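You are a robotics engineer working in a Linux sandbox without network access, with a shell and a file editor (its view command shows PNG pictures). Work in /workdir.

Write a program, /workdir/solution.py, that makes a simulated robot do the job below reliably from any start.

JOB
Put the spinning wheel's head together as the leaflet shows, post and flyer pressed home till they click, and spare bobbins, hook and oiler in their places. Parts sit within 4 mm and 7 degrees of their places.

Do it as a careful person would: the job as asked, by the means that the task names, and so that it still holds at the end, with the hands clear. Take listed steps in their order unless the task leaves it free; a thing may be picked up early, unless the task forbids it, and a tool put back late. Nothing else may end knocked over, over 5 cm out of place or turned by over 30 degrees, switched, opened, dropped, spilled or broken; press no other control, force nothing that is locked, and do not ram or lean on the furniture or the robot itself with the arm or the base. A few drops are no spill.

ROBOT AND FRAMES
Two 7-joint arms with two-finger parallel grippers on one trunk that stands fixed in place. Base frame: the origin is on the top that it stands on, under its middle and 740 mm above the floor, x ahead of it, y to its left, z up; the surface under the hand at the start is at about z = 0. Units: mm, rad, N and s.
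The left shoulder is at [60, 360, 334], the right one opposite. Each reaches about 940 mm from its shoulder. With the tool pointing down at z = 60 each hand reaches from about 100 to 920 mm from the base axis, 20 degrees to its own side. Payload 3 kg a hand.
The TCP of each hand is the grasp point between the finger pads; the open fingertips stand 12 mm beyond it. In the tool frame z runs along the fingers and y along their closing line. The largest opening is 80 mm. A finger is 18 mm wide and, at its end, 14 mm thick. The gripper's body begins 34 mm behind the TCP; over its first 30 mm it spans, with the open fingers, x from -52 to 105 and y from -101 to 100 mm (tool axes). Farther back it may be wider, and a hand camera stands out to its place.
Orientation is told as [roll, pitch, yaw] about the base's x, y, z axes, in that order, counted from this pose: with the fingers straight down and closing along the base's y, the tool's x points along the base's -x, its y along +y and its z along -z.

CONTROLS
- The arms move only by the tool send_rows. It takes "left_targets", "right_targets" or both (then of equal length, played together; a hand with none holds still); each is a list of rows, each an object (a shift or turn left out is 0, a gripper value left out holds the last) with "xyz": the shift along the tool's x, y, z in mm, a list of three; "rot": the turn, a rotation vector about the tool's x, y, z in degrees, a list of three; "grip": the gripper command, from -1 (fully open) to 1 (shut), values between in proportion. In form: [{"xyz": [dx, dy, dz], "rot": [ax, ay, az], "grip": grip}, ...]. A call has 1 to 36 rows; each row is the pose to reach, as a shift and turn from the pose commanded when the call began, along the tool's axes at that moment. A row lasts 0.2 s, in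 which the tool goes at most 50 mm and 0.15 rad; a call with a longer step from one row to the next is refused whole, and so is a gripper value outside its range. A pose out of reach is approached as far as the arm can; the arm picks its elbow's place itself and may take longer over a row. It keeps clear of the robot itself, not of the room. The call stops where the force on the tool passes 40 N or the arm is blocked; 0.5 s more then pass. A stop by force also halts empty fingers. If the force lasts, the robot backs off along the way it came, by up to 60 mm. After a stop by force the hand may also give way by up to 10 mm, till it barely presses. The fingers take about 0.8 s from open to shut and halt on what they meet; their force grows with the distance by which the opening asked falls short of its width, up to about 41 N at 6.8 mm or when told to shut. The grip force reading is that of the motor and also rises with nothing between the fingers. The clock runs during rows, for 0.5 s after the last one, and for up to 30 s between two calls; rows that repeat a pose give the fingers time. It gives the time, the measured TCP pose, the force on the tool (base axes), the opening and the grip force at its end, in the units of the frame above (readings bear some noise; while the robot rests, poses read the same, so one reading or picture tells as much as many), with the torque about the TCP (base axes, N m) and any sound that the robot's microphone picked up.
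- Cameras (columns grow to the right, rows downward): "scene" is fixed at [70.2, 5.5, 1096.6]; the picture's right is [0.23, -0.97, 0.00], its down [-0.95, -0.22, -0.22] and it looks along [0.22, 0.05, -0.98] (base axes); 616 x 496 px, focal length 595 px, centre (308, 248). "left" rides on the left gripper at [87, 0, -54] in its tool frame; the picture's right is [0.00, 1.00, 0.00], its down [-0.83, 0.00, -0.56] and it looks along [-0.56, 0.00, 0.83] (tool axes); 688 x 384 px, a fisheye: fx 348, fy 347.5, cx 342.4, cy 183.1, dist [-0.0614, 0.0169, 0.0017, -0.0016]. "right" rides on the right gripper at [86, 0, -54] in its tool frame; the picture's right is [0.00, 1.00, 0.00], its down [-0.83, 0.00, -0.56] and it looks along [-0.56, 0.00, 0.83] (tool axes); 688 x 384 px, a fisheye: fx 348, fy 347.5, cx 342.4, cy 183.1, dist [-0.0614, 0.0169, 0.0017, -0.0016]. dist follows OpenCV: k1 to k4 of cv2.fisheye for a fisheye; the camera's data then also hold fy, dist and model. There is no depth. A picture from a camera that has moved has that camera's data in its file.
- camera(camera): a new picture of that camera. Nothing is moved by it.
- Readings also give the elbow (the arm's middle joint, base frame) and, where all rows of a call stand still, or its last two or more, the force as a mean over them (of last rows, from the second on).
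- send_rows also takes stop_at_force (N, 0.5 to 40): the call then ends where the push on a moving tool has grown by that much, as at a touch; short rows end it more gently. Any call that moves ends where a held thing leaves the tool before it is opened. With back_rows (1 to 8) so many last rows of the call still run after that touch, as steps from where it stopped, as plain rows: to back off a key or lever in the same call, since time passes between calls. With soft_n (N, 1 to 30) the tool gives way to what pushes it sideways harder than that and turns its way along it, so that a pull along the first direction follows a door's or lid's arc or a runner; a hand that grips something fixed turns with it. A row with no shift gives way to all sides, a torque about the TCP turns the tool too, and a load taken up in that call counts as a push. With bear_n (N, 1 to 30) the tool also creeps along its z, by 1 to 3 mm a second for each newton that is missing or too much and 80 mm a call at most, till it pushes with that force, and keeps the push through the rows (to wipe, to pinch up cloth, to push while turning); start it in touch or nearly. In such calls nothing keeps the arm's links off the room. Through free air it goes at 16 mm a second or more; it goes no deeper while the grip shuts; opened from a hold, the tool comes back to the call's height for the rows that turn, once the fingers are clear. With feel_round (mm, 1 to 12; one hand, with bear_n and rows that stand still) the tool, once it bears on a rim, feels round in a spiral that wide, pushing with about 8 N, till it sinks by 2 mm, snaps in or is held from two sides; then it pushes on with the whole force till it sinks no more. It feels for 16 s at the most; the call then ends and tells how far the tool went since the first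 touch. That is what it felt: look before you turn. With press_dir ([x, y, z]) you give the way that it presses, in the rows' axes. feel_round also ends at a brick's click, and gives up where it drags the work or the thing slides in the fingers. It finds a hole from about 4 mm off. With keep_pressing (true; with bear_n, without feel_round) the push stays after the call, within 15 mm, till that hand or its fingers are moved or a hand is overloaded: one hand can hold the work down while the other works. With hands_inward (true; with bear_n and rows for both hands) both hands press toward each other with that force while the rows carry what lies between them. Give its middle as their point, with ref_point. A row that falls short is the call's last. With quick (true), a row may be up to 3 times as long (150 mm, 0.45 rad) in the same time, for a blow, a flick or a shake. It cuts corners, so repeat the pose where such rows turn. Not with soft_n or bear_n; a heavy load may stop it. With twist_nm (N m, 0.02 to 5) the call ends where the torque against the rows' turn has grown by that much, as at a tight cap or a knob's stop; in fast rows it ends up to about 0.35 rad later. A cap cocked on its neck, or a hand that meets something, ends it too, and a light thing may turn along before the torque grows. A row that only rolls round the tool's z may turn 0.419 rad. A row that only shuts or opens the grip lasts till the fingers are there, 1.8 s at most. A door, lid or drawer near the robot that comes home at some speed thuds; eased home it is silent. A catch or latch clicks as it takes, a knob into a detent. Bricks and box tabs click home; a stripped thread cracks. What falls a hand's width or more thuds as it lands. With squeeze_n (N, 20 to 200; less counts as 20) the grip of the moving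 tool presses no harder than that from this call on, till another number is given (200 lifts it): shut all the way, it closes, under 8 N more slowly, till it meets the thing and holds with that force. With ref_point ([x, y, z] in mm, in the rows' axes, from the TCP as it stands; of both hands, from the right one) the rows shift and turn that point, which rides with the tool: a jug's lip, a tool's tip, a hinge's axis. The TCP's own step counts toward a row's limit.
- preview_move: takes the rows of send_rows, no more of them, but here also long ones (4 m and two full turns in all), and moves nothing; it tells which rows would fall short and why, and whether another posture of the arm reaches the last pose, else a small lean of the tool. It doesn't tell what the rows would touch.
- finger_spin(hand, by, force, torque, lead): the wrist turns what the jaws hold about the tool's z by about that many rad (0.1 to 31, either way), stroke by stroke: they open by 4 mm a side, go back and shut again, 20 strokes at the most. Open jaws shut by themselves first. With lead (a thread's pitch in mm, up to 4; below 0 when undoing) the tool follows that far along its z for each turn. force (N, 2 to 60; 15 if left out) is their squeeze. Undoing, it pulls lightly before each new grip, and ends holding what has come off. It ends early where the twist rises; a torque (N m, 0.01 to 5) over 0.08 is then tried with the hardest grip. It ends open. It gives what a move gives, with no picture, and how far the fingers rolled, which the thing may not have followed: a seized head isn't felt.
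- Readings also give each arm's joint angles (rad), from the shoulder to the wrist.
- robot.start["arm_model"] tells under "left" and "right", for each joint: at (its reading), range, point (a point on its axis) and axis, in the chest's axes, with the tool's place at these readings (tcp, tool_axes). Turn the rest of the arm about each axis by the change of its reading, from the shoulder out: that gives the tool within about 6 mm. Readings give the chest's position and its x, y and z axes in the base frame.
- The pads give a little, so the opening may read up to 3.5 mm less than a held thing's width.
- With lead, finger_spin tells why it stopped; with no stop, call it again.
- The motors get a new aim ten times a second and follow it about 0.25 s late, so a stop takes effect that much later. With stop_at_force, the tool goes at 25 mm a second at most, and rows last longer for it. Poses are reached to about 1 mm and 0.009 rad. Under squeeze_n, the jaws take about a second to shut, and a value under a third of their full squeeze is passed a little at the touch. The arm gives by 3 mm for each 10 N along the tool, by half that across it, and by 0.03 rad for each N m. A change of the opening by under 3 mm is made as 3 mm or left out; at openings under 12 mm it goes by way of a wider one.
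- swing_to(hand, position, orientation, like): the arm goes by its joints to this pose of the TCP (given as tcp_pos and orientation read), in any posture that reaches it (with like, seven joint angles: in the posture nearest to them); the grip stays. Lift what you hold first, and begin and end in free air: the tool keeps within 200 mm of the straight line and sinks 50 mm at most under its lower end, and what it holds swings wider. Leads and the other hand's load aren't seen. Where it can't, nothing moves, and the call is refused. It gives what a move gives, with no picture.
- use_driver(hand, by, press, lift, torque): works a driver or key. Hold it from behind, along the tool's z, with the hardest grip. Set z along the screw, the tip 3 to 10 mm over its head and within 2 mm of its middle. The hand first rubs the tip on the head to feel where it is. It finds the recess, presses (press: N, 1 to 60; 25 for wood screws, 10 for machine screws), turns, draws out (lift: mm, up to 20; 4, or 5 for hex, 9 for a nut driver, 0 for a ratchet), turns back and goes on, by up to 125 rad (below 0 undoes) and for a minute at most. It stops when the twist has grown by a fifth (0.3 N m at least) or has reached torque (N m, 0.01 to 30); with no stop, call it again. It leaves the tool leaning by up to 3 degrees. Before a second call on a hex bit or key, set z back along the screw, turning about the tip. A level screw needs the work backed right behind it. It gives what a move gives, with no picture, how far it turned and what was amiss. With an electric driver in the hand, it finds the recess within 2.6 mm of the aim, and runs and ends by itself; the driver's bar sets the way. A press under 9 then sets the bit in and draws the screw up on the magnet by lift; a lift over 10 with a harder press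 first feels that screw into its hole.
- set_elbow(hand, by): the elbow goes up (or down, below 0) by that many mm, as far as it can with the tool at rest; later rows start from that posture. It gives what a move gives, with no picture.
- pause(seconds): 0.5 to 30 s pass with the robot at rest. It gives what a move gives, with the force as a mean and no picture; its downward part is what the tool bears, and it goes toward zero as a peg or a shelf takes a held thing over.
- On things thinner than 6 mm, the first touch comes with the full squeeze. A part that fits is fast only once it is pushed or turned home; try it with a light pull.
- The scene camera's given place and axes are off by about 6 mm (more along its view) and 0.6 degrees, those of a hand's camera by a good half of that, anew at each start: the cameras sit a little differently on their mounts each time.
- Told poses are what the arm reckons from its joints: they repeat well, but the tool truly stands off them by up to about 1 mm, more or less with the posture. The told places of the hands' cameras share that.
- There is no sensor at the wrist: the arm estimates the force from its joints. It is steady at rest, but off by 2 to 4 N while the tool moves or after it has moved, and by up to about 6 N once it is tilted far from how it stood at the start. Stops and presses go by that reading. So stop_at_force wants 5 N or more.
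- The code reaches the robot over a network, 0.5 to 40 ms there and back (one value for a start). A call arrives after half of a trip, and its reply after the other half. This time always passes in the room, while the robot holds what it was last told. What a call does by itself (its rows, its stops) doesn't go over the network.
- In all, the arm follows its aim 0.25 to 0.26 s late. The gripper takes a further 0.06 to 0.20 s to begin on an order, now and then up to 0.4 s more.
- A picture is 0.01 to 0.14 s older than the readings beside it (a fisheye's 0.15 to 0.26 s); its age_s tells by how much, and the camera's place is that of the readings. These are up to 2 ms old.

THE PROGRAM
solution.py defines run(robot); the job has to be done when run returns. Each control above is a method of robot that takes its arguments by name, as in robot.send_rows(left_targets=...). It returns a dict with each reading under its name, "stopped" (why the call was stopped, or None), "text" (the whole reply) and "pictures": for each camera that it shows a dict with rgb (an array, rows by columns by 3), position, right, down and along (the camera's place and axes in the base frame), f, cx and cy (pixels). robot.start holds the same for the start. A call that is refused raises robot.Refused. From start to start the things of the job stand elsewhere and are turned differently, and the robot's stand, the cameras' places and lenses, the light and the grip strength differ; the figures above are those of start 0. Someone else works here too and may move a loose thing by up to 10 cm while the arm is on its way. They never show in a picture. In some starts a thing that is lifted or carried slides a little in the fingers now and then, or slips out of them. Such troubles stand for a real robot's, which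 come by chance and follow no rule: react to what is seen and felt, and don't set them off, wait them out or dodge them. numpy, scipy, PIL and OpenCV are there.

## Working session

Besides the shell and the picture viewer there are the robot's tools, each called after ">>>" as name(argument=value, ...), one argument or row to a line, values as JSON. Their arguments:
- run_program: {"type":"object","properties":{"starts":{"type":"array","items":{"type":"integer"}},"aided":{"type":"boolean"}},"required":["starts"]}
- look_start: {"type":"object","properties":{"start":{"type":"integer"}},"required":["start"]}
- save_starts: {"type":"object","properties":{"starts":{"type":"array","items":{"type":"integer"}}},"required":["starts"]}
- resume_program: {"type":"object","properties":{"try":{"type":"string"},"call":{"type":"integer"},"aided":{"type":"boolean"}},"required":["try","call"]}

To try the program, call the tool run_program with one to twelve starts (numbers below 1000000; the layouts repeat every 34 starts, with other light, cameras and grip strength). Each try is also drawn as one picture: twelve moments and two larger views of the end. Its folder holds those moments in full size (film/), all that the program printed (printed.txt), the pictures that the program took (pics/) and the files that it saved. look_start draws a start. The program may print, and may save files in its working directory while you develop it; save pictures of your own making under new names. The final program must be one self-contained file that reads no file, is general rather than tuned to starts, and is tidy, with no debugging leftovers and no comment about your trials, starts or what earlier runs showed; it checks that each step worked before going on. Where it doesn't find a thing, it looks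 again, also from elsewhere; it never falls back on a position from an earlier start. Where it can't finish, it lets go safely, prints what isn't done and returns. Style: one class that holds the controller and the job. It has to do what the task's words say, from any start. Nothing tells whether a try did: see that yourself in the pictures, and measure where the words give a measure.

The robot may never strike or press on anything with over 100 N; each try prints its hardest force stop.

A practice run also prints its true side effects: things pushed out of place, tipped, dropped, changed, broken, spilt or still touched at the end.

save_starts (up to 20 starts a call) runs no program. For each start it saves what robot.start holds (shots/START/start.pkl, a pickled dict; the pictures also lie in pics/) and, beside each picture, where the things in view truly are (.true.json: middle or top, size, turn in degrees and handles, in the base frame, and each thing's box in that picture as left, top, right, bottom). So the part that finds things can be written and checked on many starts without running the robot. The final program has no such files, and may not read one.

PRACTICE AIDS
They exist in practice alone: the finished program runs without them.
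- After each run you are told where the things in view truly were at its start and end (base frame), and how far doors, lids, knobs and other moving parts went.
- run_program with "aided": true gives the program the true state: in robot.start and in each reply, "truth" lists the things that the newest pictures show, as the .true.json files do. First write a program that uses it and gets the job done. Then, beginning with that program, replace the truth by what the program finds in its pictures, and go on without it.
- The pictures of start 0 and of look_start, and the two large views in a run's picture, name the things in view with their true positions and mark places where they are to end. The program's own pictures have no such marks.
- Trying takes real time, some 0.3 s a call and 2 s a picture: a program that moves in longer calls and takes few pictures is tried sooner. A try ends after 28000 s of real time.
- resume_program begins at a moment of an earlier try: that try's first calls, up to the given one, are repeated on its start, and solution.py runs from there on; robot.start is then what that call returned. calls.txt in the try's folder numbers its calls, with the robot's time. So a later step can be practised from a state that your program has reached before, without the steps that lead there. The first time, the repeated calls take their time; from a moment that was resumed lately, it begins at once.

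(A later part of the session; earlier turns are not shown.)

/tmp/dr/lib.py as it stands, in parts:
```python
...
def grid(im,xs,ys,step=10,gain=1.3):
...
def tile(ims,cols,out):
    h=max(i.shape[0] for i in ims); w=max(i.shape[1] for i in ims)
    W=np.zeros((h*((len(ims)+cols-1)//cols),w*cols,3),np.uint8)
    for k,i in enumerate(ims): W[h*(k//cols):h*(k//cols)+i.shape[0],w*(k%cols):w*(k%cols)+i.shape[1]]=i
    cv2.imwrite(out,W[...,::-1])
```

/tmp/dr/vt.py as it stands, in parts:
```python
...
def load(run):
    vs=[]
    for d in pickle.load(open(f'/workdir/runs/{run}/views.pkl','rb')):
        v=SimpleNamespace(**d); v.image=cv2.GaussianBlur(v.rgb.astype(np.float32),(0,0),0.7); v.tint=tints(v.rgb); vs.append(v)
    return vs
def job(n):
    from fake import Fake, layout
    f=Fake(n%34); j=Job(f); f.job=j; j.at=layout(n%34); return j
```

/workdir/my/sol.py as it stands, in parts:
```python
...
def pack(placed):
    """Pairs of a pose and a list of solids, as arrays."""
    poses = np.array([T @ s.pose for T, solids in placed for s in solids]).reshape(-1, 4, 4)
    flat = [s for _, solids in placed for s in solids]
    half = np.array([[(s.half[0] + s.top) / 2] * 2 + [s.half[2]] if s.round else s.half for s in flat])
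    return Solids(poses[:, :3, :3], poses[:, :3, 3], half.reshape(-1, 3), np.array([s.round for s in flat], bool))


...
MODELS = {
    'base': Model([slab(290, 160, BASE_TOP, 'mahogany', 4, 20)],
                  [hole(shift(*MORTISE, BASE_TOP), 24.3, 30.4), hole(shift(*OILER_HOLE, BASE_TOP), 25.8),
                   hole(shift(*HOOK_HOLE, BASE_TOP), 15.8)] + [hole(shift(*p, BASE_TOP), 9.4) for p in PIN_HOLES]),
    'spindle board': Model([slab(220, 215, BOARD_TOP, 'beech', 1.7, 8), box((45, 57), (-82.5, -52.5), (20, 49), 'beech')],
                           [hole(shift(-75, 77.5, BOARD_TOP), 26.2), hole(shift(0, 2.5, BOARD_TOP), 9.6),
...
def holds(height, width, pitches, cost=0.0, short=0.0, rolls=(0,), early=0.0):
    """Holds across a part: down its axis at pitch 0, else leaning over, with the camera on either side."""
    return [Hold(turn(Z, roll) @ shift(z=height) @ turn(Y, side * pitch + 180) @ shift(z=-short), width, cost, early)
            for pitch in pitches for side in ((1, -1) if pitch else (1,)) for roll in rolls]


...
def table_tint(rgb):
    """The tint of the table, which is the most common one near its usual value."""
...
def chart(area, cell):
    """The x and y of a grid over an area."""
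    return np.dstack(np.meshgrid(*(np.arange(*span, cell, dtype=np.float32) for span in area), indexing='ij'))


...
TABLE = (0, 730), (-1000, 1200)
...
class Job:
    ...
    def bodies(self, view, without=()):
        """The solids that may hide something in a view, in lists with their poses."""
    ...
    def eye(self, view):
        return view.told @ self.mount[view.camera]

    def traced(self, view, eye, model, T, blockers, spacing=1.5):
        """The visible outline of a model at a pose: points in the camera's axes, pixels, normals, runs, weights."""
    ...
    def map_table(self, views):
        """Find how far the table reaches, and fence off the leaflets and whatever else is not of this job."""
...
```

View /workdir/my/v.png

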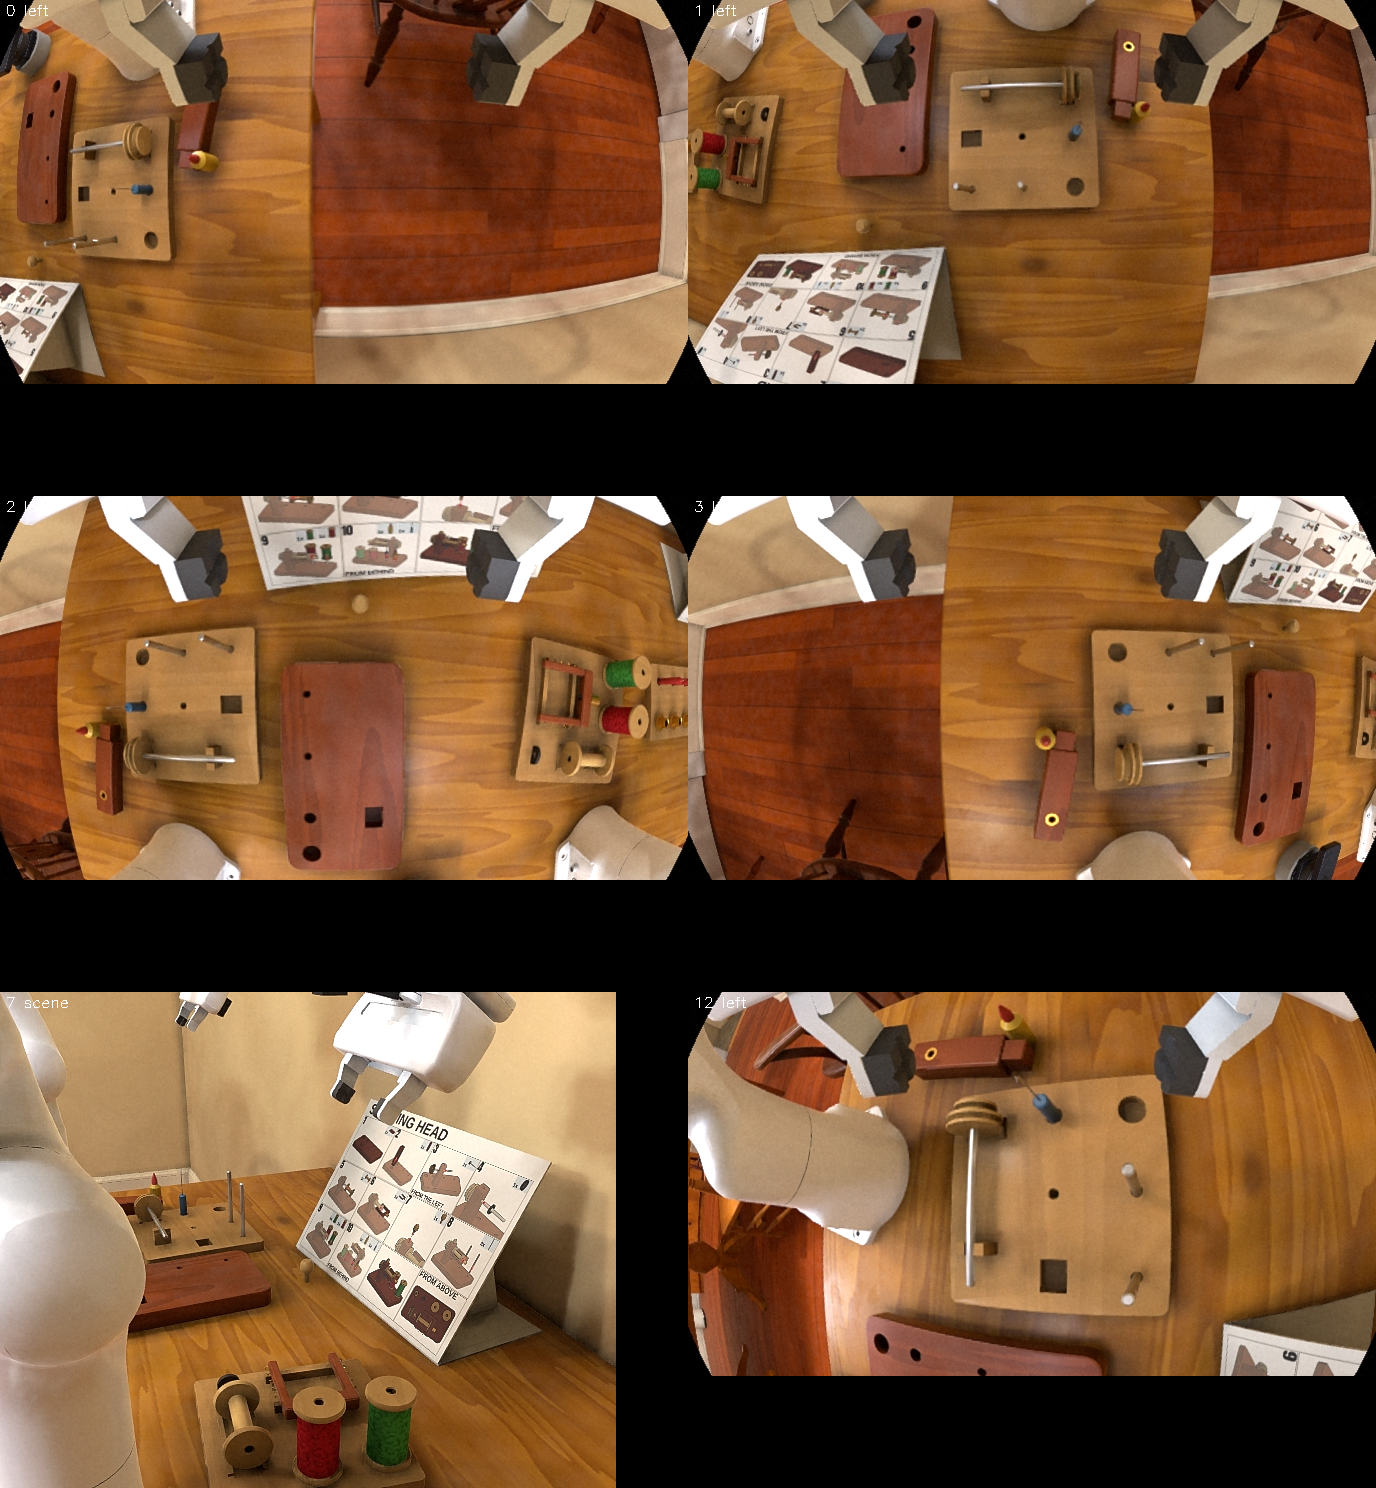

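```bash
cd /workdir/my; export OMP_NUM_THREADS=1 OPENBLAS_NUM_THREADS=1; ls ../runs | tr '\n' ' '; cat > m6.py <<'Q'
from vt import *
import glob,os
for f in sorted(glob.glob('/workdir/runs/0[12]*/views.pkl')):
    run=f.split('/')[-2]
    if int(run[:3])<19: continue
    try:
        vs=load(run)[:15]
        if len(vs)<14 or not hasattr(vs[0],'links') or vs[7].camera!='scene': continue
        j=job(int(run.split('start')[1])); j.mount=vs[13].mount
        j.at={k:T for k,T in vs[13].at.items() if k not in('post','knob','oiler')}
        for v in vs: j.table_tint.setdefault(v.camera,table_tint(v.rgb))
        out=[]
        for n in (8,14):
            j.map_table(vs[:n]); bare,other,paper=j.dbg_map; grid=chart(TABLE,10)
            blobs,_=ndimage.label(ndimage.uniform_filter((other&(grid[...,0]>100)).astype(float),8)>.72)
            out.append([(int(c),*grid[blobs==l].mean(0).round().astype(int).tolist()) for l,c in enumerate(np.bincount(blobs.ravel())) if l and c>8])
        print(run,np.round(j.top[1]),*out)
    except Exception as e: print(run,repr(e))
Q
timeout 500 python3 m6.py
```

```text
002_start1 004_start0 005_start0 006_start0 007_start0 008_start0 009_start0 010_start0 011_start0 012_start0 013_start0 014_start0 015_start0 016_start0 017_start0 018_start34 018_start35 018_start36 018_start37 018_start38 018_start39 018_start40 018_start41 018_start42 018_start43 018_start44 018_start45 019_start0 020_start0 021_start34 021_start37 021_start39 021_start44 022_start100 022_start101 022_start71 022_start73 022_start77 022_start78 022_start81 022_start83 022_start85 022_start90 022_start94 022_start98 023_start77 024_start73 025_start0 025_start34 026_start0 026_start34 027_start109 027_start117 027_start123 027_start130 021_start34 [-1000.   650.] [(189, 320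, -854), (173, 337, -616)] [(189, 320, -854), (161, 340, -615)]
021_start37 [-1000.   610.] [(410, 326, -795)] [(409, 326, -795)]
021_start39 [-1000.   460.] [(233, 332, -828), (298, 623, -930), (89, 711, -144)] [(140, 348, -829), (296, 622, -931), (89, 711, -144)]
021_start44 [-1000.   610.] [(190, 315, -909), (197, 333, -669)] [(190, 315, -909), (191, 332, -672)]
022_start100 [-1000.   660.] [(193, 316, -855), (186, 336, -617)] [(193, 316, -855), (177, 338, -618)]
022_start101 [-1000.   650.] [(189, 318, -855), (172, 336, -620)] [(189, 318, -855), (143, 336, -624)]
022_start71 [-1000.   610.] [(197, 318, -911), (175, 339, -668)] [(197, 318, -911), (171, 339, -670)]
022_start73 [-1000.   460.] [(207, 335, -822), (120, 706, -145)] [(114, 353, -816), (88, 711, -145)]
022_start77 [-1000.   460.] [(228, 331, -825), (322, 623, -925)] [(226, 332, -826), (322, 623, -925)]
022_start78 [-1000.   610.] [(423, 325, -786)] [(419, 324, -788)]
022_start83 [-1000.   760.] [(118, 329, -947), (192, 315, -764), (149, 343, -525), (65, 715, 143)] [(118, 329, -947), (192, 315, -764), (123, 350, -524), (31, 720, 140)]
022_start85 [-1000.   460.] [(190, 336, -821), (314, 630, -922)] [(177, 336, -827), (301, 627, -926)]
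022_start90 [-1000.   460.] [(11, 152, -115), (176, 339, -825), (324, 623, -924)] [(10, 150, -115), (152, 339, -838), (308, 619, -926)]
022_start94 [-1000.   950.] [(360, 328, -832), (173, 318, -557), (143, 343, -306), (64, 690, -861)] [(360, 328, -832), (173, 318, -557), (143, 343, -306), (64, 690, -861)]
022_start98 [-1000.   510.] [(296, 328, -831), (17, 717, -86)] [(192, 340, -831), (16, 718, -85)]
027_start109 [-1000.   560.] [(361, 324, -818)] [(358, 324, -820)]
027_start117 [-1000.   750.] [(130, 331, -941), (182, 314, -757), (174, 336, -519), (57, 716, 144)] [(114, 319, -936), (175, 315, -759), (140, 345, -518), (11, 720, 40), (12, 720, 235)]
027_start123 [-1000.   660.] [(43, 210, 510), (199, 317, -860), (188, 335, -615)] [(43, 210, 510), (199, 317, -860), (172, 339, -618)]
027_start130 [-1000.   860.] [(23, 186, 740), (339, 338, -893), (171, 317, -656), (135, 346, -411), (82, 675, -960)] [(14, 182, 745), (339, 338, -893), (171, 317, -656), (111, 347, -407), (82, 675, -960)]
```

```bash
cd /workdir; grep -h -E "find [a-z ]+ [123] " runs/027*/log.txt runs/02[2-6]*/printed.txt | cut -c1-150 | awk '{$1=$2=$3="";print}' | sort | head -80; for r in 117 130; do echo == $r; grep -v -E "refit|  fit |in_place|SEE_TO| PUT|took|let go" runs/027_start$r/log.txt | cut -c1-190 | sed -n 12,200p; done
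```

```text
   find base 1 0.00 0.06 0.05 0.03
   find base 1 0.00 0.06 0.05 0.03
   find base 1 0.00 0.09 0.05 0.04
   find base 1 0.00 0.09 0.05 0.04
   find base 1 0.60 (327.8 -52.4 0.0) err(-1.2 -0.4 0.0) tilt 0 dyaw 0.6 0.48 0.08 0.06
   find inner pin 1 0.00 0.07 0.03 0.03
   find inner pin 1 0.00 0.07 0.03 0.03
   find inner pin 1 0.45 (498.8 -394.2 4.0) err(189.8 -416.2 -27.0) tilt 83 0.38 0.38
   find knob 1 0.34 (153.5 -87.2 18.0) err(-1.5 -1.2 -0.0) tilt 0 0.14 0.14 0.14
   find knob 1 0.41 (417.7 104.1 18.0) err(-0.3 0.1 0.0) tilt 0 0.26 0.25 0.17
   find knob 1 0.43 (428.5 -0.8 18.0) err(-0.5 -0.8 0.0) tilt 0 0.20 0.18 0.17
   find knob 1 0.46 (149.0 76.4 18.0) err(-1.0 0.4 -0.0) tilt 0 0.14 0.14 0.13
   find knob 1 0.49 (444.8 122.0 9.7) err(1.7 -0.1 -0.9) tilt 90 0.43 0.36 0.30
   find knob 1 0.56 (440.1 167.3 18.0) err(0.1 1.3 0.0) tilt 0 0.48 0.22 0.22
   find knob 1 0.58 (528.5 371.2 18.0) err(1.5 -0.8 0.0) tilt 0 0.50 0.25 0.22
   find knob 1 0.59 (231.3 295.6 18.0) err(-0.7 1.6 0.0) tilt 0 0.52 0.22 0.22
   find knob 1 0.59 (357.1 700.5 18.0) err(0.1 -0.5 -0.0) tilt 0 0.52 0.26 0.24 0s
   find knob 1 0.61 (528.8 727.2 18.0) err(-0.2 -0.8 0.0) tilt 0 0.53 0.26 0.24
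   find knob 1 0.63 (388.3 308.7 18.0) err(0.3 1.7 -0.0) tilt 0 0.55 0.33 0.29 0s
   find knob 1 0.65 (452.0 84.2 18.0) err(1.0 2.2 0.0) tilt 0 0.57 0.25 0.24 0s
   find knob 1 0.65 (471.0 253.2 18.0) err(-0.0 0.2 -0.0) tilt 0 0.57 0.31 0.30
   find knob 1 0.68 (467.0 454.0 18.0) err(1.0 -1.0 0.0) tilt 0 0.60 0.26 0.24
   find knob 1 0.69 (506.0 210.2 18.0) err(-0.0 0.2 -0.0) tilt 0 0.60 0.28 0.26 0s
   find knob 1 0.71 (389.2 307.5 18.0) err(1.2 0.5 0.0) tilt 0 0.62 0.28 0.27
   find oiler 1 0.36 (482.2 226.4 0.0) err(0.2 2.4 0.0) tilt 0 0.31 0.07 0.04
   find oiler 1 0.48 (508.3 406.2 0.0) err(-0.7 0.2 0.0) tilt 0 0.42 0.11 0.09
   find oiler 1 0.50 (163.1 247.3 0.0) err(0.1 1.3 0.0) tilt 0 0.44 0.10 0.10
   find oiler 1 0.52 (516.1 209.7 0.0) err(0.1 -0.3 0.0) tilt 0 0.46 0.11 0.10
   find oiler 1 0.53 (473.6 209.1 0.0) err(-0.4 -0.9 0.0) tilt 0 0.46 0.10 0.09
   find oiler 1 0.53 (508.1 405.3 0.0) err(-0.9 -0.7 0.0) tilt 0 0.46 1s
   find oiler 1 0.54 (475.0 86.5 0.0) err(2.0 -0.5 0.0) tilt 0 0.47 0.09 0.08
   find oiler 1 0.55 (560.9 162.4 0.0) err(-2.1 -0.6 0.0) tilt 0 0.48 0.08 0.08
   find oiler 1 0.56 (514.2 377.9 0.0) err(0.2 -0.1 0.0) tilt 0 0.49 0.08 0.07
   find oiler 1 0.56 (539.1 391.2 0.0) err(0.1 -0.8 0.0) tilt 0 0.49 0.07 0.06
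   find oiler 1 0.57 (309.9 737.4 -0.0) err(0.9 0.4 -0.0) tilt 0 0.50 0s
   find oiler 1 0.57 (427.5 80.8 0.0) err(0.5 -0.2 0.0) tilt 0 0.50 0.12 0.10
   find oiler 1 0.58 (460.5 499.0 0.0) err(1.5 -0.0 0.0) tilt 0 0.51 0.07 0.07
   find oiler 1 0.59 (131.8 202.2 -0.0) err(-0.2 -1.8 -0.0) tilt 0 0.52
   find oiler 1 0.60 (79.4 144.2 -0.0) err(-2.6 1.2 -0.0) tilt 0 0.52 0s
   find post 1 0.17 (537.9 144.5 128.0) err(0.9 2.5 -0.5) tilt 0 0.14 0.13 0.07
   find post 1 0.32 (177.3 540.9 18.0) err(0.5 -2.6 -2.0) tilt 90 0.32 0.28 0.22
   find post 1 0.35 (8.6 628.9 20.0) err(-150.9 139.7 2.0) tilt 90 0.24 0.22 0.20 2s
   find post 1 0.38 (411.3 -58.9 18.0) err(1.1 9.3 0.0) tilt 90 0.37 0.32 0.30
   find post 1 0.38 (537.8 142.2 23.0) err(0.8 0.2 -0.5) tilt 0 0.11 0.06 0.06
   find post 1 0.40 (176.2 543.5 20.0) err(-0.6 -0.0 -0.0) tilt 90 0.36 0.28 0.14
   find post 1 0.42 (407.0 -295.5 18.0) err(-1.5 1.9 0.0) tilt 90 0.33 0.21 0.20
   find post 1 0.44 (417.7 -66.7 18.0) err(-1.6 0.4 -0.0) tilt 90 0.21 0.17 0.14
   find post 1 0.45 (226.9 304.4 18.0) err(0.6 0.5 -0.0) tilt 90 0.37 0.35 0.16
   find post 1 0.49 (406.2 -299.3 18.0) err(-2.4 -2.3 -0.0) tilt 90 0.29 0.22 0.21
   find post 1 0.51 (104.4 41.1 18.0) err(-0.7 2.0 -0.0) tilt 90 0.24 0.23 0.21
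   find post 1 0.51 (135.5 -87.4 18.0) err(-0.3 0.7 -0.0) tilt 90 0.44 0.17 0.15
   find post 1 0.51 (225.8 305.3 18.0) err(-0.5 1.4 -0.0) tilt 90 0.45 0.33 0.18 3s
   find post 1 0.52 (412.0 -68.0 18.0) err(0.9 0.2 -0.0) tilt 90 0.28 0.25 0.20
   find post 1 0.52 (473.1 75.4 18.0) err(-1.7 -1.3 0.0) tilt 90 0.17 0.15 0.14
   find post 1 0.53 (119.1 574.8 18.0) err(1.1 1.2 -0.0) tilt 90 0.42 0.38 0.36
   find post 1 0.56 (178.6 -79.5 18.0) err(0.9 1.0 -0.0) tilt 90 0.49 0.20 0.14
   find post 1 0.56 (427.6 -63.7 18.0) err(0.4 1.3 0.0) tilt 90 0.47 0.34 0.19
   find post 1 0.56 (428.4 -65.0 18.0) err(1.2 -0.0 -0.0) tilt 90 0.35 0.35 0.24
   find post 1 0.57 (102.7 40.9 18.0) err(-2.5 1.8 0.0) tilt 90 0.43 0.39 0.29
   find post 1 0.57 (420.4 -66.8 18.0) err(0.6 0.3 -0.0) tilt 90 0.25 0.20 0.17
   find post 1 0.58 (471.1 486.2 18.0) err(1.7 -0.8 -0.0) tilt 90 0.52 0.19 0.19
   find post 1 0.59 (364.4 418.5 18.0) err(0.4 -0.4 0.0) tilt 90 0.50 0.21 0.21 2s
   find post 1 0.60 (392.9 -69.5 18.0) err(-0.3 1.0 -0.0) tilt 90 0.38 0.15 0.14
   find post 1 0.61 (397.3 121.1 18.0) err(0.3 -1.1 -0.0) tilt 90 0.33 0.23 0.20
   find post 1 0.63 (408.5 -296.3 18.0) err(-0.0 1.0 0.0) tilt 90 0.52 0.23 0.08
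   find post 1 0.65 (143.6 746.6 18.0) err(0.1 -0.7 -0.0) tilt 90 0.53 0.41 0.31 2s
   find post 1 0.70 (323.0 482.5 18.0) err(0.5 0.8 -0.0) tilt 90 0.60 0.38 0.36
   find post 1 0.71 (116.3 40.5 18.0) err(-0.6 0.0 0.0) tilt 90 0.62 0.41 0.32
   find post 1 1s
   find post 2 0.19 (537.4 142.0 128.0) err(0.4 0.0 -0.5) tilt 0 0.13 0.07 0.06
   find spindle 1 0.00 (81.3 -228.9 26.8) err(-145.9 0.4 -19.8) tilt 82 0.11 0.09 0.08
   find spindle 1 0.00 (94.1 -224.4 26.8) err(-23.8 -30.4 -19.8) tilt 82 0.05 0.05 0.04
   find spindle 1 0.00 0.06 0.06 0.04
   find spindle 1 0.00 0.06 0.06 0.04
   find spindle 1 0.00 0.07 0.06 0.06
   find spindle 1 0.00 0.07 0.06 0.06
   find spindle 1 0.00 0.07 0.07 0.06
   find spindle 1 0.00 0.07 0.07 0.06
   find spindle 1 0.00 0.10 0.06 0.05
   find spindle 1 0.00 0.10 0.06 0.05
== 117
  157 #44 v15   find knob 1 0.63  (388.3 308.7 18.0) err(0.3 1.7 -0.0) tilt 0 0.55 0.33 0.29 0s
  157 #44 v15  LOCATE oiler
  157 #44 v15   find oiler 14 0.39  (508.6 404.4 -0.0) err(-0.4 -1.6 -0.0) tilt 0 0.13 12s
  184 #52 v16   find oiler 1 0.53  (508.1 405.3 0.0) err(-0.9 -0.7 0.0) tilt 0 0.46 1s
  184 #52 v16   MAKE_WAY post
  184 #52 v16    DETOUR post
  184 #52 v16    DETOUR post
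  184 #52 v16    DETOUR post
  184 #52 v16    DETOUR post
  184 #52 v16    DETOUR post
  184 #52 v16   >>> Setback with the post: no hand can take the post.
  184 #52 v16   MAKE_WAY post
  184 #52 v16    DETOUR post
  184 #52 v16    TAKE post right hold 73 True (8.7 0.0 5.7) (-1.0 0.0 0.3) 40 None
  223 #63 v17    SET_DOWN right (256.0 94.8 48.0)
  240 #72 v18   TAKE post right hold 9 False (0.0 0.0 110.0) (-1.0 0.0 -0.3) 40 0.0
  260 #82 v19    OBSERVE
  265 #86 v21    aim post True W grip (-0.8 0.3 0.8 -0.7 -0.4 -0.3) sup 0.56 n 683 base 0 (0.9 -2.3 0.1) sup 0.88 n 204 err(0.0 -0.3 -0.5) tilt 0 err(0.7 -2.5 0.1) tilt 0 dyaw -0.6
  275 #88 v21    enter 1 True F (-2.6 2.8 -0.4)
  277 #89 v21       ! stopped in row 6 (right hand): the force on the tool changed by as much as was asked; the commanded pose now lies on the row's line, as far along as t  F (0.7 -2.6 1.2)
  277 #89 v21    PRESS_HOME right (-0.0 -0.0 -1.0)
  282 #95 v21        ! None snap F (0.9 -2.6 1.3) (-9.9 -2.8 25.1)
  286 #99 v22   MAKE_WAY spindle
  286 #99 v22    BETTER_BASE spindle
  286 #99 v22    DRAG base post (281.7 94.5 0.0)
  311 #111 v23   TAKE spindle left hold 10 False (0.0 0.0 45.0) (-1.0 0.0 0.3) 8 64
  347 #131 v24    OBSERVE
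  356 #136 v26    aim spindle True W grip (-2.3 0.5 -0.2 -0.1 7.7 0.5) sup 0.81 n 464 base 0 (-1.1 1.2 -0.2) sup 0.69 n 355 err(1.1 0.9 -0.6) tilt 82 err(-0.1 -0.9 0.0) tilt 0 dyaw 0.6
  365 #140 v28    enter 1 True F (-0.6 0.1 -1.4)
  372 #144 v29   BACK_SPINDLE
  388 #152 v29   TAKE washer left hold 2 False (9.7 0.0 6.6) (-1.0 0.0 -0.3) 28 5
  413 #162 v30    BACK_SPINDLE
  424 #171 v32    aim washer True  grip (-0.9 0.5 -0.5 -0.1 0.4 -0.1) sup 0.75 n 282 base 0 (0.6 -0.5 -0.1) sup 0.68 n 252 err(-0.2 -0.5 0.8) tilt 89 err(0.4 -0.5 -0.3) tilt 0 dyaw 0.2
  431 #175 v34    enter 1 True F (-1.7 -4.8 -0.7)
  442 #180 v35   TAKE empty bobbin left hold 0 False (0.0 0.0 0.0) (-1.0 0.0 -0.0) 20.6 0.0
  476 #194 v36    BACK_SPINDLE
  491 #203 v38    aim empty bobbin True  grip (1.1 0.6 -0.3 0.0 0.4 0.4) sup 0.61 n 606 base 0 (-0.1 0.1 0.2) sup 0.65 n 139 err(0.4 1.0 0.4) tilt 90 err(-0.2 0.4 0.1) tilt 0 dyaw 0.2
  498 #207 v40    enter 1 True F (-0.5 -1.3 1.5)
  509 #212 v41   TAKE flyer right hold 14 False (3.9 -0.7 32.3) (-1.0 0.2 0.2) 16 0.0
  542 #230 v42    BACK_SPINDLE
  551 #237 v44    aim flyer True  grip (-1.6 0.3 0.9 -0.3 -1.1 0.4) sup 0.61 n 209 base 0 (-0.4 0.4 -0.2) sup 0.61 n 200 err(0.6 0.7 -0.1) tilt 90 err(-0.5 0.4 -0.1) tilt 0 dyaw 0.2
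  560 #241 v46    enter 1 True F (-0.5 -1.6 -0.9)
  562 #242 v46    PRESS_HOME right (0.9 0.4 -0.0) left
  570 #251 v46        ! None snap F (11.8 4.9 0.2) (-12.5 -5.8 -0.5)
  575 #256 v47   TAKE knob right hold 0 False (0.0 0.0 16.0) (0.0 0.0 -1.0) 22 0.0
  597 #269 v49    aim knob True  grip (-0.4 0.3 0.0 0.1 -1.3 -0.0) sup 0.56 n 451 base 0 (0.4 0.2 0.3) sup 0.55 n 297 err(-0.0 1.5 0.6) tilt 0 err(-0.5 0.9 0.2) tilt 0 dyaw 0.3
  603 #271 v49    enter 1 True F (1.3 -0.7 0.4)
  604 #272 v49       ! stopped in row 5 (right hand): the force on the tool changed by as much as was asked; the commanded pose now lies on the row's line, as far along as t  F (-0.5 -0.3 -0
  606 #275 v50   TAKE inner pin left hold 3 False (0.0 0.0 48.0) (-0.5 0.0 -0.9) 8 0.0
  632 #288 v52    aim inner pin True  grip (0.4 0.5 0.5 0.0 0.2 0.0) sup 0.71 n 368 base 0 (0.6 -2.1 -0.1) sup 0.85 n 137 err(-0.3 -0.7 -0.5) tilt 0 err(-0.1 -1.3 -0.0) tilt 0 dyaw 0.3
  638 #290 v52    enter 1 True F (-0.9 -1.0 -0.9)
  640 #291 v52       ! stopped in row 6 (left hand): the force on the tool changed by as much as was asked; the commanded pose now lies on the row's line, as far along as th  F (-2.0 -1.1 0.
  642 #294 v53   TAKE outer pin left hold 3 False (0.0 0.0 48.0) (-0.5 0.0 -0.9) 8 0.0
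  664 #306 v55    aim outer pin True  grip (0.6 0.5 0.3 0.2 -0.2 0.1) sup 0.79 n 369 base 0 (-0.8 -0.3 0.3) sup 0.79 n 157 err(0.8 -0.5 -0.7) tilt 0 err(-0.9 -1.0 -0.0) tilt 0 dyaw 0.2
  669 #308 v55    enter 1 True F (1.8 -2.2 -1.2)
  674 #313 v56   TAKE red bobbin left hold 1 False (0.8 0.0 41.9) (-0.3 0.0 -1.0) 52 0.0
  692 #324 v58    aim red bobbin True  grip (-0.6 0.5 0.5 -0.0 0.1 -0.0) sup 0.51 n 835 base 0 (-0.7 -0.4 0.1) sup 0.55 n 62 err(0.8 -0.5 0.4) tilt 5 err(-1.0 -1.0 -0.0) tilt 0 dyaw 0.2
  698 #326 v58       ! stopped in row 5 (left hand): the force on the tool changed by as much as was asked; the commanded pose now lies on the row's line, as far along as th  F (-0.3 -1.4 -1
  699 #327 v58    enter 1 False F (-0.2 -0.5 -0.7)
  699 #327 v58    OBSERVE
  712 #334 v60    aim red bobbin True W grip (-2.9 0.1 -0.5 0.1 4.7 0.0) sup 0.70 n 1272 base 0 (1.1 0.0 -0.0) sup 0.75 n 167 err(0.1 -0.3 0.2) tilt 5 err(0.0 -0.9 -0.1) tilt 0 dyaw 0.3
  718 #336 v60    enter 1 True F (0.3 -0.5 0.8)
  726 #341 v61   TAKE green bobbin left hold 1 False (0.8 0.0 41.9) (-0.3 0.0 -1.0) 52 0.0
  755 #356 v63    aim green bobbin True  grip (-1.0 0.5 -0.5 -0.3 0.6 -0.1) sup 0.66 n 840 base 0 (-0.2 -0.5 0.3) sup 0.69 n 49 err(0.1 -0.8 0.3) tilt 1 err(-0.4 -1.1 0.0) tilt 0 dyaw 0.6
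  760 #358 v63    enter 1 True F (0.7 0.0 1.6)
  769 #363 v64   TAKE oiler left hold 1 False (0.0 0.0 50.0) (-0.3 0.0 -1.0) 24 4
  788 #376 v66    aim oiler True  grip (-0.0 0.6 4.7 0.1 2.1 0.1) sup 0.78 n 605 base 0 (-1.1 1.0 0.1) sup 0.64 n 299 err(-0.4 0.3 0.8) tilt 3 err(-0.8 -0.3 -0.2) tilt 0 dyaw 0.7
  794 #378 v66    enter 1 True F (-0.3 -0.7 0.1)
  797 #382 v67   TAKE hook left hold 2 False (0.0 0.0 46.0) (-0.8 0.0 -0.6) 14 4
  817 #394 v69    aim hook True  grip (-0.0 0.5 -0.6 0.2 -3.6 0.3) sup 0.71 n 622 base 0 (-0.3 -0.8 0.1) sup 0.74 n 135 err(0.8 -0.2 -1.2) tilt 0 err(-0.8 -0.8 0.1) tilt 0 dyaw 0.4
  822 #396 v69       ! stopped in row 5 (left hand): the force on the tool changed by as much as was asked; the commanded pose now lies on the row's line, as far along as th  F (-1.6 -2.0 1.
  823 #397 v69    enter 1 False F (-1.9 -1.0 -0.1)
  823 #397 v69    OBSERVE
  832 #403 v71    aim hook True W grip (0.2 -0.1 -0.1 0.2 -0.6 0.2) sup 0.70 n 800 base 0 (0.4 1.2 -0.1) sup 0.57 n 202 err(1.0 -0.3 -0.7) tilt 3 err(-0.4 0.2 0.0) tilt 0 dyaw 0.5
  839 #405 v71       ! stopped in row 5 (left hand): the force on the tool changed by as much as was asked; the commanded pose now lies on the row's line, as far along as th  F (-2.2 -1.5 0.
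  840 #406 v71    enter 1 False F (-0.1 -0.9 -0.8)
  840 #408 v73    aim hook True W grip (-0.0 0.0 0.0 -0.0 0.0 -0.1) sup 0.68 n 795 base 0 (0.3 -0.9 -0.1) sup 0.66 n 169 err(0.8 0.2 -0.2) tilt 5 err(-0.2 -0.7 -0.0) tilt 0 dyaw 0.5
  848 #410 v73       ! stopped in row 6 (left hand): the force on the tool changed by as much as was asked; the commanded pose now lies on the row's line, as far along as th  F (0.3 -2.7 -1.
  851 #413 v73       ! stopped in row 4 (left hand): the force on the tool changed by as much as was asked; the commanded pose now lies on the row's line, as far along as th  F (-0.5 -1.3 2.
  854 #416 v73       ! stopped in row 4 (left hand): the force on the tool changed by as much as was asked; the commanded pose now lies on the row's line, as far along as th  F (0.7 0.1 1.2)
  858 #419 v73       ! stopped in row 6 (left hand): the force on the tool changed by as much as was asked; the commanded pose now lies on the row's line, as far along as th  F (-1.1 -1.5 0.
  862 #422 v73       ! stopped in row 6 (left hand): the force on the tool changed by as much as was asked; the commanded pose now lies on the row's line, as far along as th  F (-0.5 -0.5 -0
  865 #425 v73       ! stopped in row 5 (left hand): the force on the tool changed by as much as was asked; the commanded pose now lies on the row's line, as far along as th  F (0.1 -2.1 1.4
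  866 #426 v73    enter 6 False F (-0.3 -2.0 1.0)
  866 #428 v75    aim hook True W grip (0.1 0.0 -0.0 0.0 -0.1 0.0) sup 0.68 n 796 base 0 (-0.3 0.6 -0.0) sup 0.58 n 205 err(0.6 -0.2 -0.2) tilt 4 err(-0.5 -0.1 -0.1) tilt 0 dyaw 0.5
  873 #430 v75    enter 12 True F (0.3 -4.9 1.7)
  877 #434 v76  LAY_ASIDE left
  877 #434 v76  LAY_ASIDE right
  888 #439 v76  >>> The head is put together.
== 130
  145 #44 v15   find knob 1 0.59  (357.1 700.5 18.0) err(0.1 -0.5 -0.0) tilt 0 0.52 0.26 0.24 0s
  145 #44 v15  LOCATE oiler
  145 #44 v15   find oiler 14 0.34  (309.9 737.2 -0.0) err(0.9 0.2 -0.0) tilt 0 0.15 11s
  158 #46 v16   find oiler 1 0.57  (309.9 737.4 -0.0) err(0.9 0.4 -0.0) tilt 0 0.50 0s
  158 #46 v16   MAKE_WAY post
  158 #46 v16    DETOUR spindle (143.6 746.6 18.0)
  158 #46 v16    TAKE spindle left hold 6 False (0.0 0.0 45.0) (-1.0 0.0 -0.3) 8 64
  180 #55 v17    SET_DOWN left (260.0 120.0 24.0)
  195 #63 v17        ! stopped in row 9 (left hand): the force on the tool changed by as much as was asked; the commanded pose now lies on the row's line, as far along as th  F (-3.3 0.2 -0.
  197 #66 v18   MAKE_WAY post
  197 #66 v18    DETOUR post
  197 #66 v18    TAKE post left hold 19 False (5.8 0.0 63.6) (-1.0 0.0 -0.3) 40 0.0
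  224 #78 v19    SET_DOWN left (389.5 168.3 53.0)
  236 #83 v19        ! stopped in row 9 (left hand): the force on the tool changed by as much as was asked; the commanded pose now lies on the row's line, as far along as th  F (-3.3 -0.4 0.
  239 #86 v20   TAKE post right hold 0 False (0.0 0.0 110.0) (0.0 0.0 -1.0) 40 0.0
  268 #101 v21    OBSERVE
  273 #105 v23    aim post True W grip (0.3 0.4 0.2 -0.2 0.1 0.1) sup 0.73 n 1180 base 0 (-0.6 0.8 -0.8) sup 0.86 n 428 err(-1.3 1.0 -1.4) tilt 0 err(-0.8 1.1 -0.8) tilt 0 dyaw 0.3
  278 #107 v23       ! stopped in row 7 (right hand): the force on the tool changed by as much as was asked; the commanded pose now lies on the row's line, as far along as t  F (-1.2 1.9 -2.
  279 #108 v23    enter 1 False F (-0.8 0.7 -0.5)
  279 #110 v25    aim post True W grip (-0.0 0.0 0.0 0.1 0.1 -0.0) sup 0.74 n 1161 base 0 (0.1 -0.1 0.0) sup 0.86 n 360 err(-1.1 1.0 -1.4) tilt 0 err(-0.6 0.9 -0.7) tilt 0 dyaw 0.1
  284 #112 v25    enter 1 True F (-0.1 -0.9 -1.2)
  286 #113 v25       ! stopped in row 6 (right hand): the force on the tool changed by as much as was asked; the commanded pose now lies on the row's line, as far along as t  F (-1.3 2.0 -2.
  286 #113 v25    PRESS_HOME right (0.0 -0.0 -1.0)
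  293 #120 v25        ! None snap F (-1.3 1.9 -1.9) (0.3 -7.7 16.4)
  298 #126 v26   MAKE_WAY spindle
  298 #126 v26    BETTER_BASE spindle
  298 #126 v26    DRAG base post (352.9 240.2 0.0)
  315 #136 v27   TAKE spindle left hold 15 False (0.0 0.0 75.0) (1.0 0.0 -0.3) 8 94
  346 #154 v28    OBSERVE
  355 #159 v30    aim spindle True W grip (-0.1 0.3 -0.3 -0.0 -0.8 0.1) sup 0.81 n 1190 base 0 (0.7 -0.4 -0.1) sup 0.64 n 345 err(-0.4 -0.0 0.9) tilt 90 err(0.3 0.5 -0.0) tilt 0 dyaw 0.1
  362 #163 v32    enter 1 True F (-4.9 -1.0 -1.5)
  367 #167 v33   BACK_SPINDLE
  397 #179 v33   TAKE washer right hold 2 False (9.7 0.0 6.6) (-1.0 0.0 -0.3) 28 5
  428 #194 v34    BACK_SPINDLE
  449 #214 v35    aim washer True  grip (-0.4 0.4 -0.1 -0.1 0.5 -0.0) sup 0.77 n 301 base 0 (-0.9 0.8 0.3) sup 0.67 n 138 err(-0.6 0.2 -0.2) tilt 90 err(-0.4 0.9 -0.2) tilt 0 dyaw 0.2
  454 #217 v36    enter 1 True F (-0.3 1.9 0.7)
  462 #221 v37   TAKE empty bobbin right hold 0 False (0.0 0.0 0.0) (-1.0 0.0 -0.0) 20.6 0.0
  496 #234 v38    BACK_SPINDLE
  506 #243 v39    aim empty bobbin True  grip (0.7 0.5 0.9 -0.0 0.2 -0.0) sup 0.61 n 658 base 0 (0.1 0.4 0.2) sup 0.88 n 25 err(-0.5 0.7 -1.0) tilt 90 err(-0.2 0.9 -0.0) tilt 0 dyaw -0.1
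  512 #246 v40    enter 1 True F (-1.6 0.4 -0.5)
  521 #250 v41   TAKE flyer right hold 12 False (3.9 0.0 32.3) (-1.0 0.0 0.2) 16 0.0
  550 #263 v42    BACK_SPINDLE
  561 #271 v44    aim flyer True  grip (-0.9 0.5 0.1 0.1 -0.5 -0.0) sup 0.66 n 208 base 0 (0.4 -0.9 0.1) sup 0.70 n 152 err(-1.0 1.1 -0.3) tilt 90 err(0.3 0.1 0.1) tilt 0 dyaw 0.1
  568 #275 v46    enter 1 True F (-1.5 -0.1 -1.3)
  570 #276 v46    PRESS_HOME right (-1.0 0.1 0.0) left
  579 #286 v46        ! None snap F (-16.8 -0.4 3.6) (16.2 0.4 -0.6)
  584 #291 v47   TAKE knob left hold 3 False (0.0 0.0 17.0) (-0.5 0.0 -0.9) 22 0.0
  610 #307 v49    aim knob True  grip (-0.2 0.4 -0.4 0.1 0.0 0.0) sup 0.61 n 349 base 0 (0.3 -1.2 0.0) sup 0.60 n 216 err(0.0 -0.4 0.2) tilt 0 err(0.5 -0.6 0.1) tilt 0 dyaw 0.2
  616 #309 v49    enter 1 True F (-0.6 -0.3 -0.8)
  621 #314 v50   TAKE inner pin left hold 3 False (0.0 0.0 48.0) (-0.5 0.0 -0.9) 8 0.0
  639 #324 v52    aim inner pin True  grip (0.2 0.2 0.5 0.1 0.2 0.1) sup 0.71 n 421 base 0 (-0.1 -0.8 0.0) sup 0.79 n 130 err(0.1 -0.2 -0.8) tilt 0 err(0.4 -1.4 -0.1) tilt 0 dyaw 0.5
  644 #326 v52    enter 1 True F (-0.1 1.3 -2.4)
  646 #327 v52       ! stopped in row 6 (left hand): the force on the tool changed by as much as was asked; the commanded pose now lies on the row's line, as far along as th  F (-0.4 1.1 -1.
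  649 #330 v53   TAKE outer pin left hold 3 False (0.0 0.0 48.0) (-0.5 0.0 -0.9) 8 0.0
  665 #340 v55    aim outer pin True  grip (0.2 -0.0 0.4 -0.2 -0.0 -0.1) sup 0.65 n 421 base 0 (0.7 -0.7 -0.0) sup 0.82 n 151 err(0.4 -0.8 -0.5) tilt 0 err(1.3 -1.5 0.1) tilt 0 dyaw 0.2
  670 #342 v55    enter 1 True F (1.4 0.0 -1.7)
  672 #343 v55       ! stopped in row 6 (left hand): the force on the tool changed by as much as was asked; the commanded pose now lies on the row's line, as far along as th  F (1.4 0.9 -0.8
  674 #346 v56   TAKE red bobbin left hold 3 False (1.5 0.0 41.6) (-0.5 0.0 -0.9) 52 0.0
  695 #359 v58    aim red bobbin True  grip (-0.2 0.5 -1.8 0.3 -0.2 0.2) sup 0.71 n 635 base 0 (0.6 0.7 -0.1) sup 0.73 n 26 err(-0.4 0.2 0.7) tilt 0 err(1.1 0.2 -0.0) tilt 0 dyaw 0.3
  700 #361 v58    enter 1 True F (0.1 0.7 -2.5)
  705 #362 v58       ! stopped in row 24 (left hand): the force on the tool changed by as much as was asked; the commanded pose now lies on the row's line, as far along as t  F (-0.3 1.0 -1.
  708 #365 v59   TAKE green bobbin left hold 1 False (0.8 0.0 41.9) (-0.3 0.0 -1.0) 52 0.0
  726 #376 v61    aim green bobbin True  grip (0.1 0.3 -0.5 -0.5 0.2 -0.1) sup 0.76 n 865 base 5 (-1.1 -2.9 0.4) sup 0.68 n 37 err(0.5 -0.3 0.4) tilt 0 err(-0.0 -2.8 -0.0) tilt 0 dyaw 0.7
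  732 #378 v61    enter 1 True F (1.7 -0.1 -1.3)
  737 #379 v61       ! stopped in row 24 (left hand): the force on the tool changed by as much as was asked; the commanded pose now lies on the row's line, as far along as t  F (-0.2 0.5 -0.
  739 #382 v62   MAKE_WAY oiler
  739 #382 v62    DETOUR oiler
  739 #382 v62    TAKE oiler left hold 0 False (0.0 0.0 50.0) (0.0 0.0 -1.0) 24 4
  764 #390 v63    SET_DOWN left (620.0 20.0 0.0)
  780 #399 v64   TAKE oiler right hold 0 False (0.0 0.0 50.0) (0.0 0.0 -1.0) 24 4
  810 #416 v66    aim oiler True  grip (0.1 0.3 0.7 -0.2 -0.2 0.0) sup 0.76 n 683 base 0 (0.9 3.3 -0.2) sup 0.79 n 308 err(0.2 -0.3 -1.2) tilt 0 err(0.3 0.0 -0.1) tilt 0 dyaw 0.1
  816 #418 v66    enter 1 True F (-2.0 -0.3 -0.3)
  819 #422 v67   TAKE hook left hold 12 False (7.9 0.0 46.6) (-0.9 0.0 -0.5) 14 14
  849 #437 v69    aim hook True  grip (-0.3 0.3 -0.4 0.3 3.4 0.6) sup 0.80 n 655 base 0 (0.2 -0.5 0.3) sup 0.62 n 165 err(-0.2 -0.5 -0.5) tilt 0 err(0.2 0.1 -0.0) tilt 0 dyaw 0.4
  854 #439 v69       ! stopped in row 5 (left hand): the force on the tool changed by as much as was asked; the commanded pose now lies on the row's line, as far along as th  F (1.5 1.3 1.6)
  855 #440 v69    enter 1 False F (1.3 1.2 0.3)
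  855 #440 v69    OBSERVE
  861 #445 v71    aim hook True W grip (0.2 0.1 -0.6 -0.4 -3.7 -0.6) sup 0.74 n 879 base 0 (0.3 -0.3 0.1) sup 0.68 n 261 err(-0.8 0.1 -0.3) tilt 3 err(0.5 -0.2 0.1) tilt 0 dyaw 0.4
  870 #447 v71    enter 1 True F (2.2 1.0 0.8)
  873 #451 v72  LAY_ASIDE left
  873 #451 v72  LAY_ASIDE right
  884 #456 v72  >>> The head is put together.
```

```bash
cd /workdir/my; export OMP_NUM_THREADS=1 OPENBLAS_NUM_THREADS=1; cat > hv.py <<'Q'
"""hv.py run:idx,... : crops round the held part with outline by the grip noted in the next view (or same)"""
from vt import *
ims=[]
for a in sys.argv[1].split(','):
    run,i=a.split(':'); i=int(i); vs=load(run); v=vs[i]; j=job(int(run.split('start')[1])); j.at=dict(v.at); j.mount=v.mount
    for h,(w,l,g) in v.holds.items():
        if l:
            T=v.tools[h]@g; L=j.traced(v,j.eye(v),MODELS[l],T,pack(j.bodies(v,[l])),4); s=4
            im=cv2.resize(np.clip(v.rgb*1.4,0,255).astype(np.uint8),None,fx=s,fy=s,interpolation=cv2.INTER_CUBIC)
            for p in ((L.pixels+.5)*s).astype(int): im[p[1]-1:p[1]+1,p[0]-1:p[0]+1]=(0,255,0)
            lo=np.maximum(L.pixels.min(0)-25,0)*s; hi=(L.pixels.max(0)+25)*s
            ims.append(np.ascontiguousarray(im[int(lo[1]):int(hi[1]),int(lo[0]):int(hi[0])][::-1,::-1]))
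tile(ims,len(ims),'v.png')
Q
python3 hv.py 027_start117:69,027_start117:70,027_start117:71,027_start130:69
```

```text
(no output)
```

View /workdir/my/v.png

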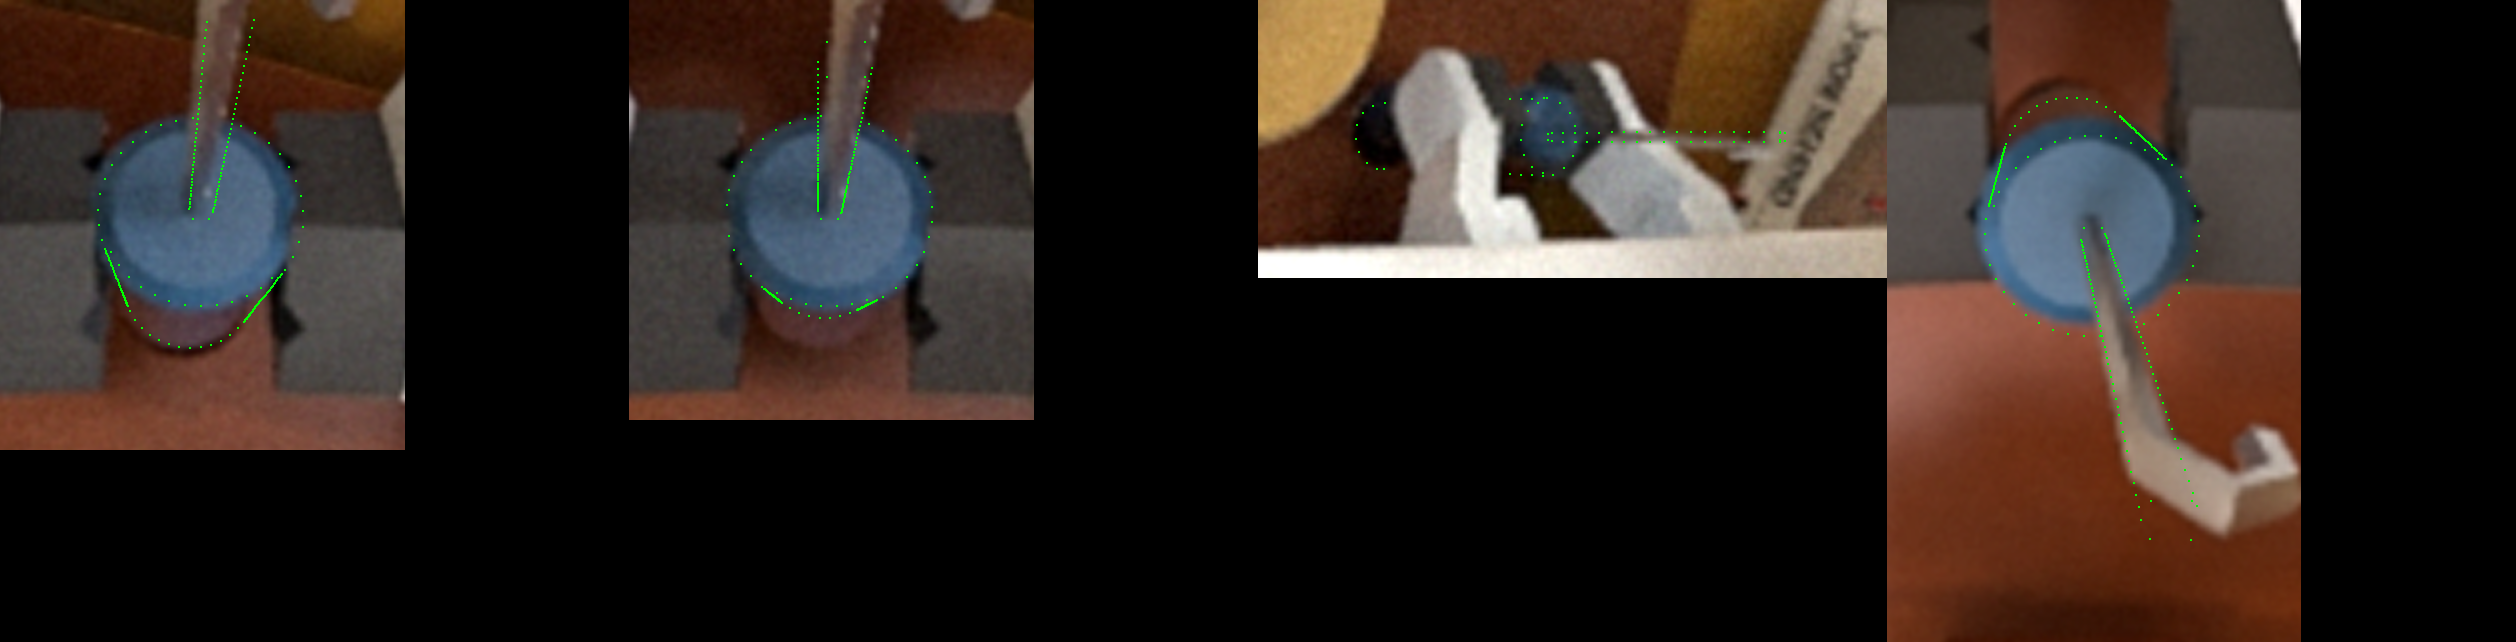

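```bash
cd /workdir/my; cat h2.py; cat stats.py | head -30
```

```text
from vt import *
import glob
from log import TRUE,MID,d6,f1
class J(Job):
    def fit(s,items,*a,**k): super().fit(items,*a,**k); s.its.append(items)
    def snap(s,c): return s.V[c]
E=[]
for run in sorted(glob.glob('/workdir/runs/%s_*'%sys.argv[1])):
    run=run.split('/')[-1]; vs=load(run); j=job(int(run.split('start')[1])); j.__class__=J; last=None
    for i,(a,b) in enumerate(zip(vs,vs[1:])):
        if a.camera in HANDS and b.camera in HANDS and a.camera!=b.camera and a.holds[a.camera][1] and np.allclose(a.tools[a.camera],b.tools[a.camera],atol=.5):
            w,name,grip=a.holds[a.camera]
            if name==last: continue
            last=name; out=[]
            for W in ([a],[a,b]):
                j.its=[]; j.V={a.camera:a,b.camera:b}
                j.at=dict(a.at); j.on=dict(a.on); j.mount=a.mount; arm=j.arms[a.camera]; arm.load,arm.grip=name,grip; arm.tool=a.tools[a.camera]
                def rel():
                    tr=a.truth+b.truth; p=spot(arm.tool@arm.grip,(0,0,MID.get(name,0))); ref='post' if name in ('knob','spindle') else 'base'
                    c=[t for t in tr if t['name']==TRUE[name]]; bb=[t for t in tr if t['name']==TRUE[ref]]
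                    if not c or not bb: return np.zeros(3)
                    t=min(c,key=lambda t:np.linalg.norm(p-t['centre']))
                    return (p-t['centre'])-(spot(j.at[ref],(0,0,MID[ref]))-bb[0]['centre'])
                t=time.time(); r=j.take_aim(arm,[j.arms[v.camera] for v in W],len(W)>1); e=rel(); P=j.its[-7:]; it=max(P,key=lambda p:p[0].evidence+p[1].evidence)
                out+=[r,f1(e),'%.2f %.2f n%d (first %.2f)'%(it[0].support,it[1].support,it[1].count,P[0][1].support)]; E.append(e)
            print(run[9:],i,name,*out,'%.1fs'%(time.time()-t))
print(np.median(np.abs(E[::2]),0),np.median(np.abs(E[1::2]),0))
import sys,glob,re,collections
S=collections.defaultdict(list)
for d in sorted(glob.glob('/workdir/runs/%s*'%sys.argv[1])):
    import os
    f=d+'/log.txt' if os.path.exists(d+'/log.txt') else d+'/printed.txt'; part=None
    for l in open(f):
        m=re.search(r'SEE_TO (.*)',l)
        if m: part=m.group(1).strip(); S[part].append(d.split('start')[1]+':')
        m=re.search(r'enter (\d+) (True|False)',l)
        if m and len(S[part][-1])<14: S[part][-1]+='+' if m.group(2)=='True' else '-'
for p,v in S.items(): print(p,' '.join(x for x in v if not x.endswith(':+')),'| clean',sum(x.endswith(':+') for x in v))
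```

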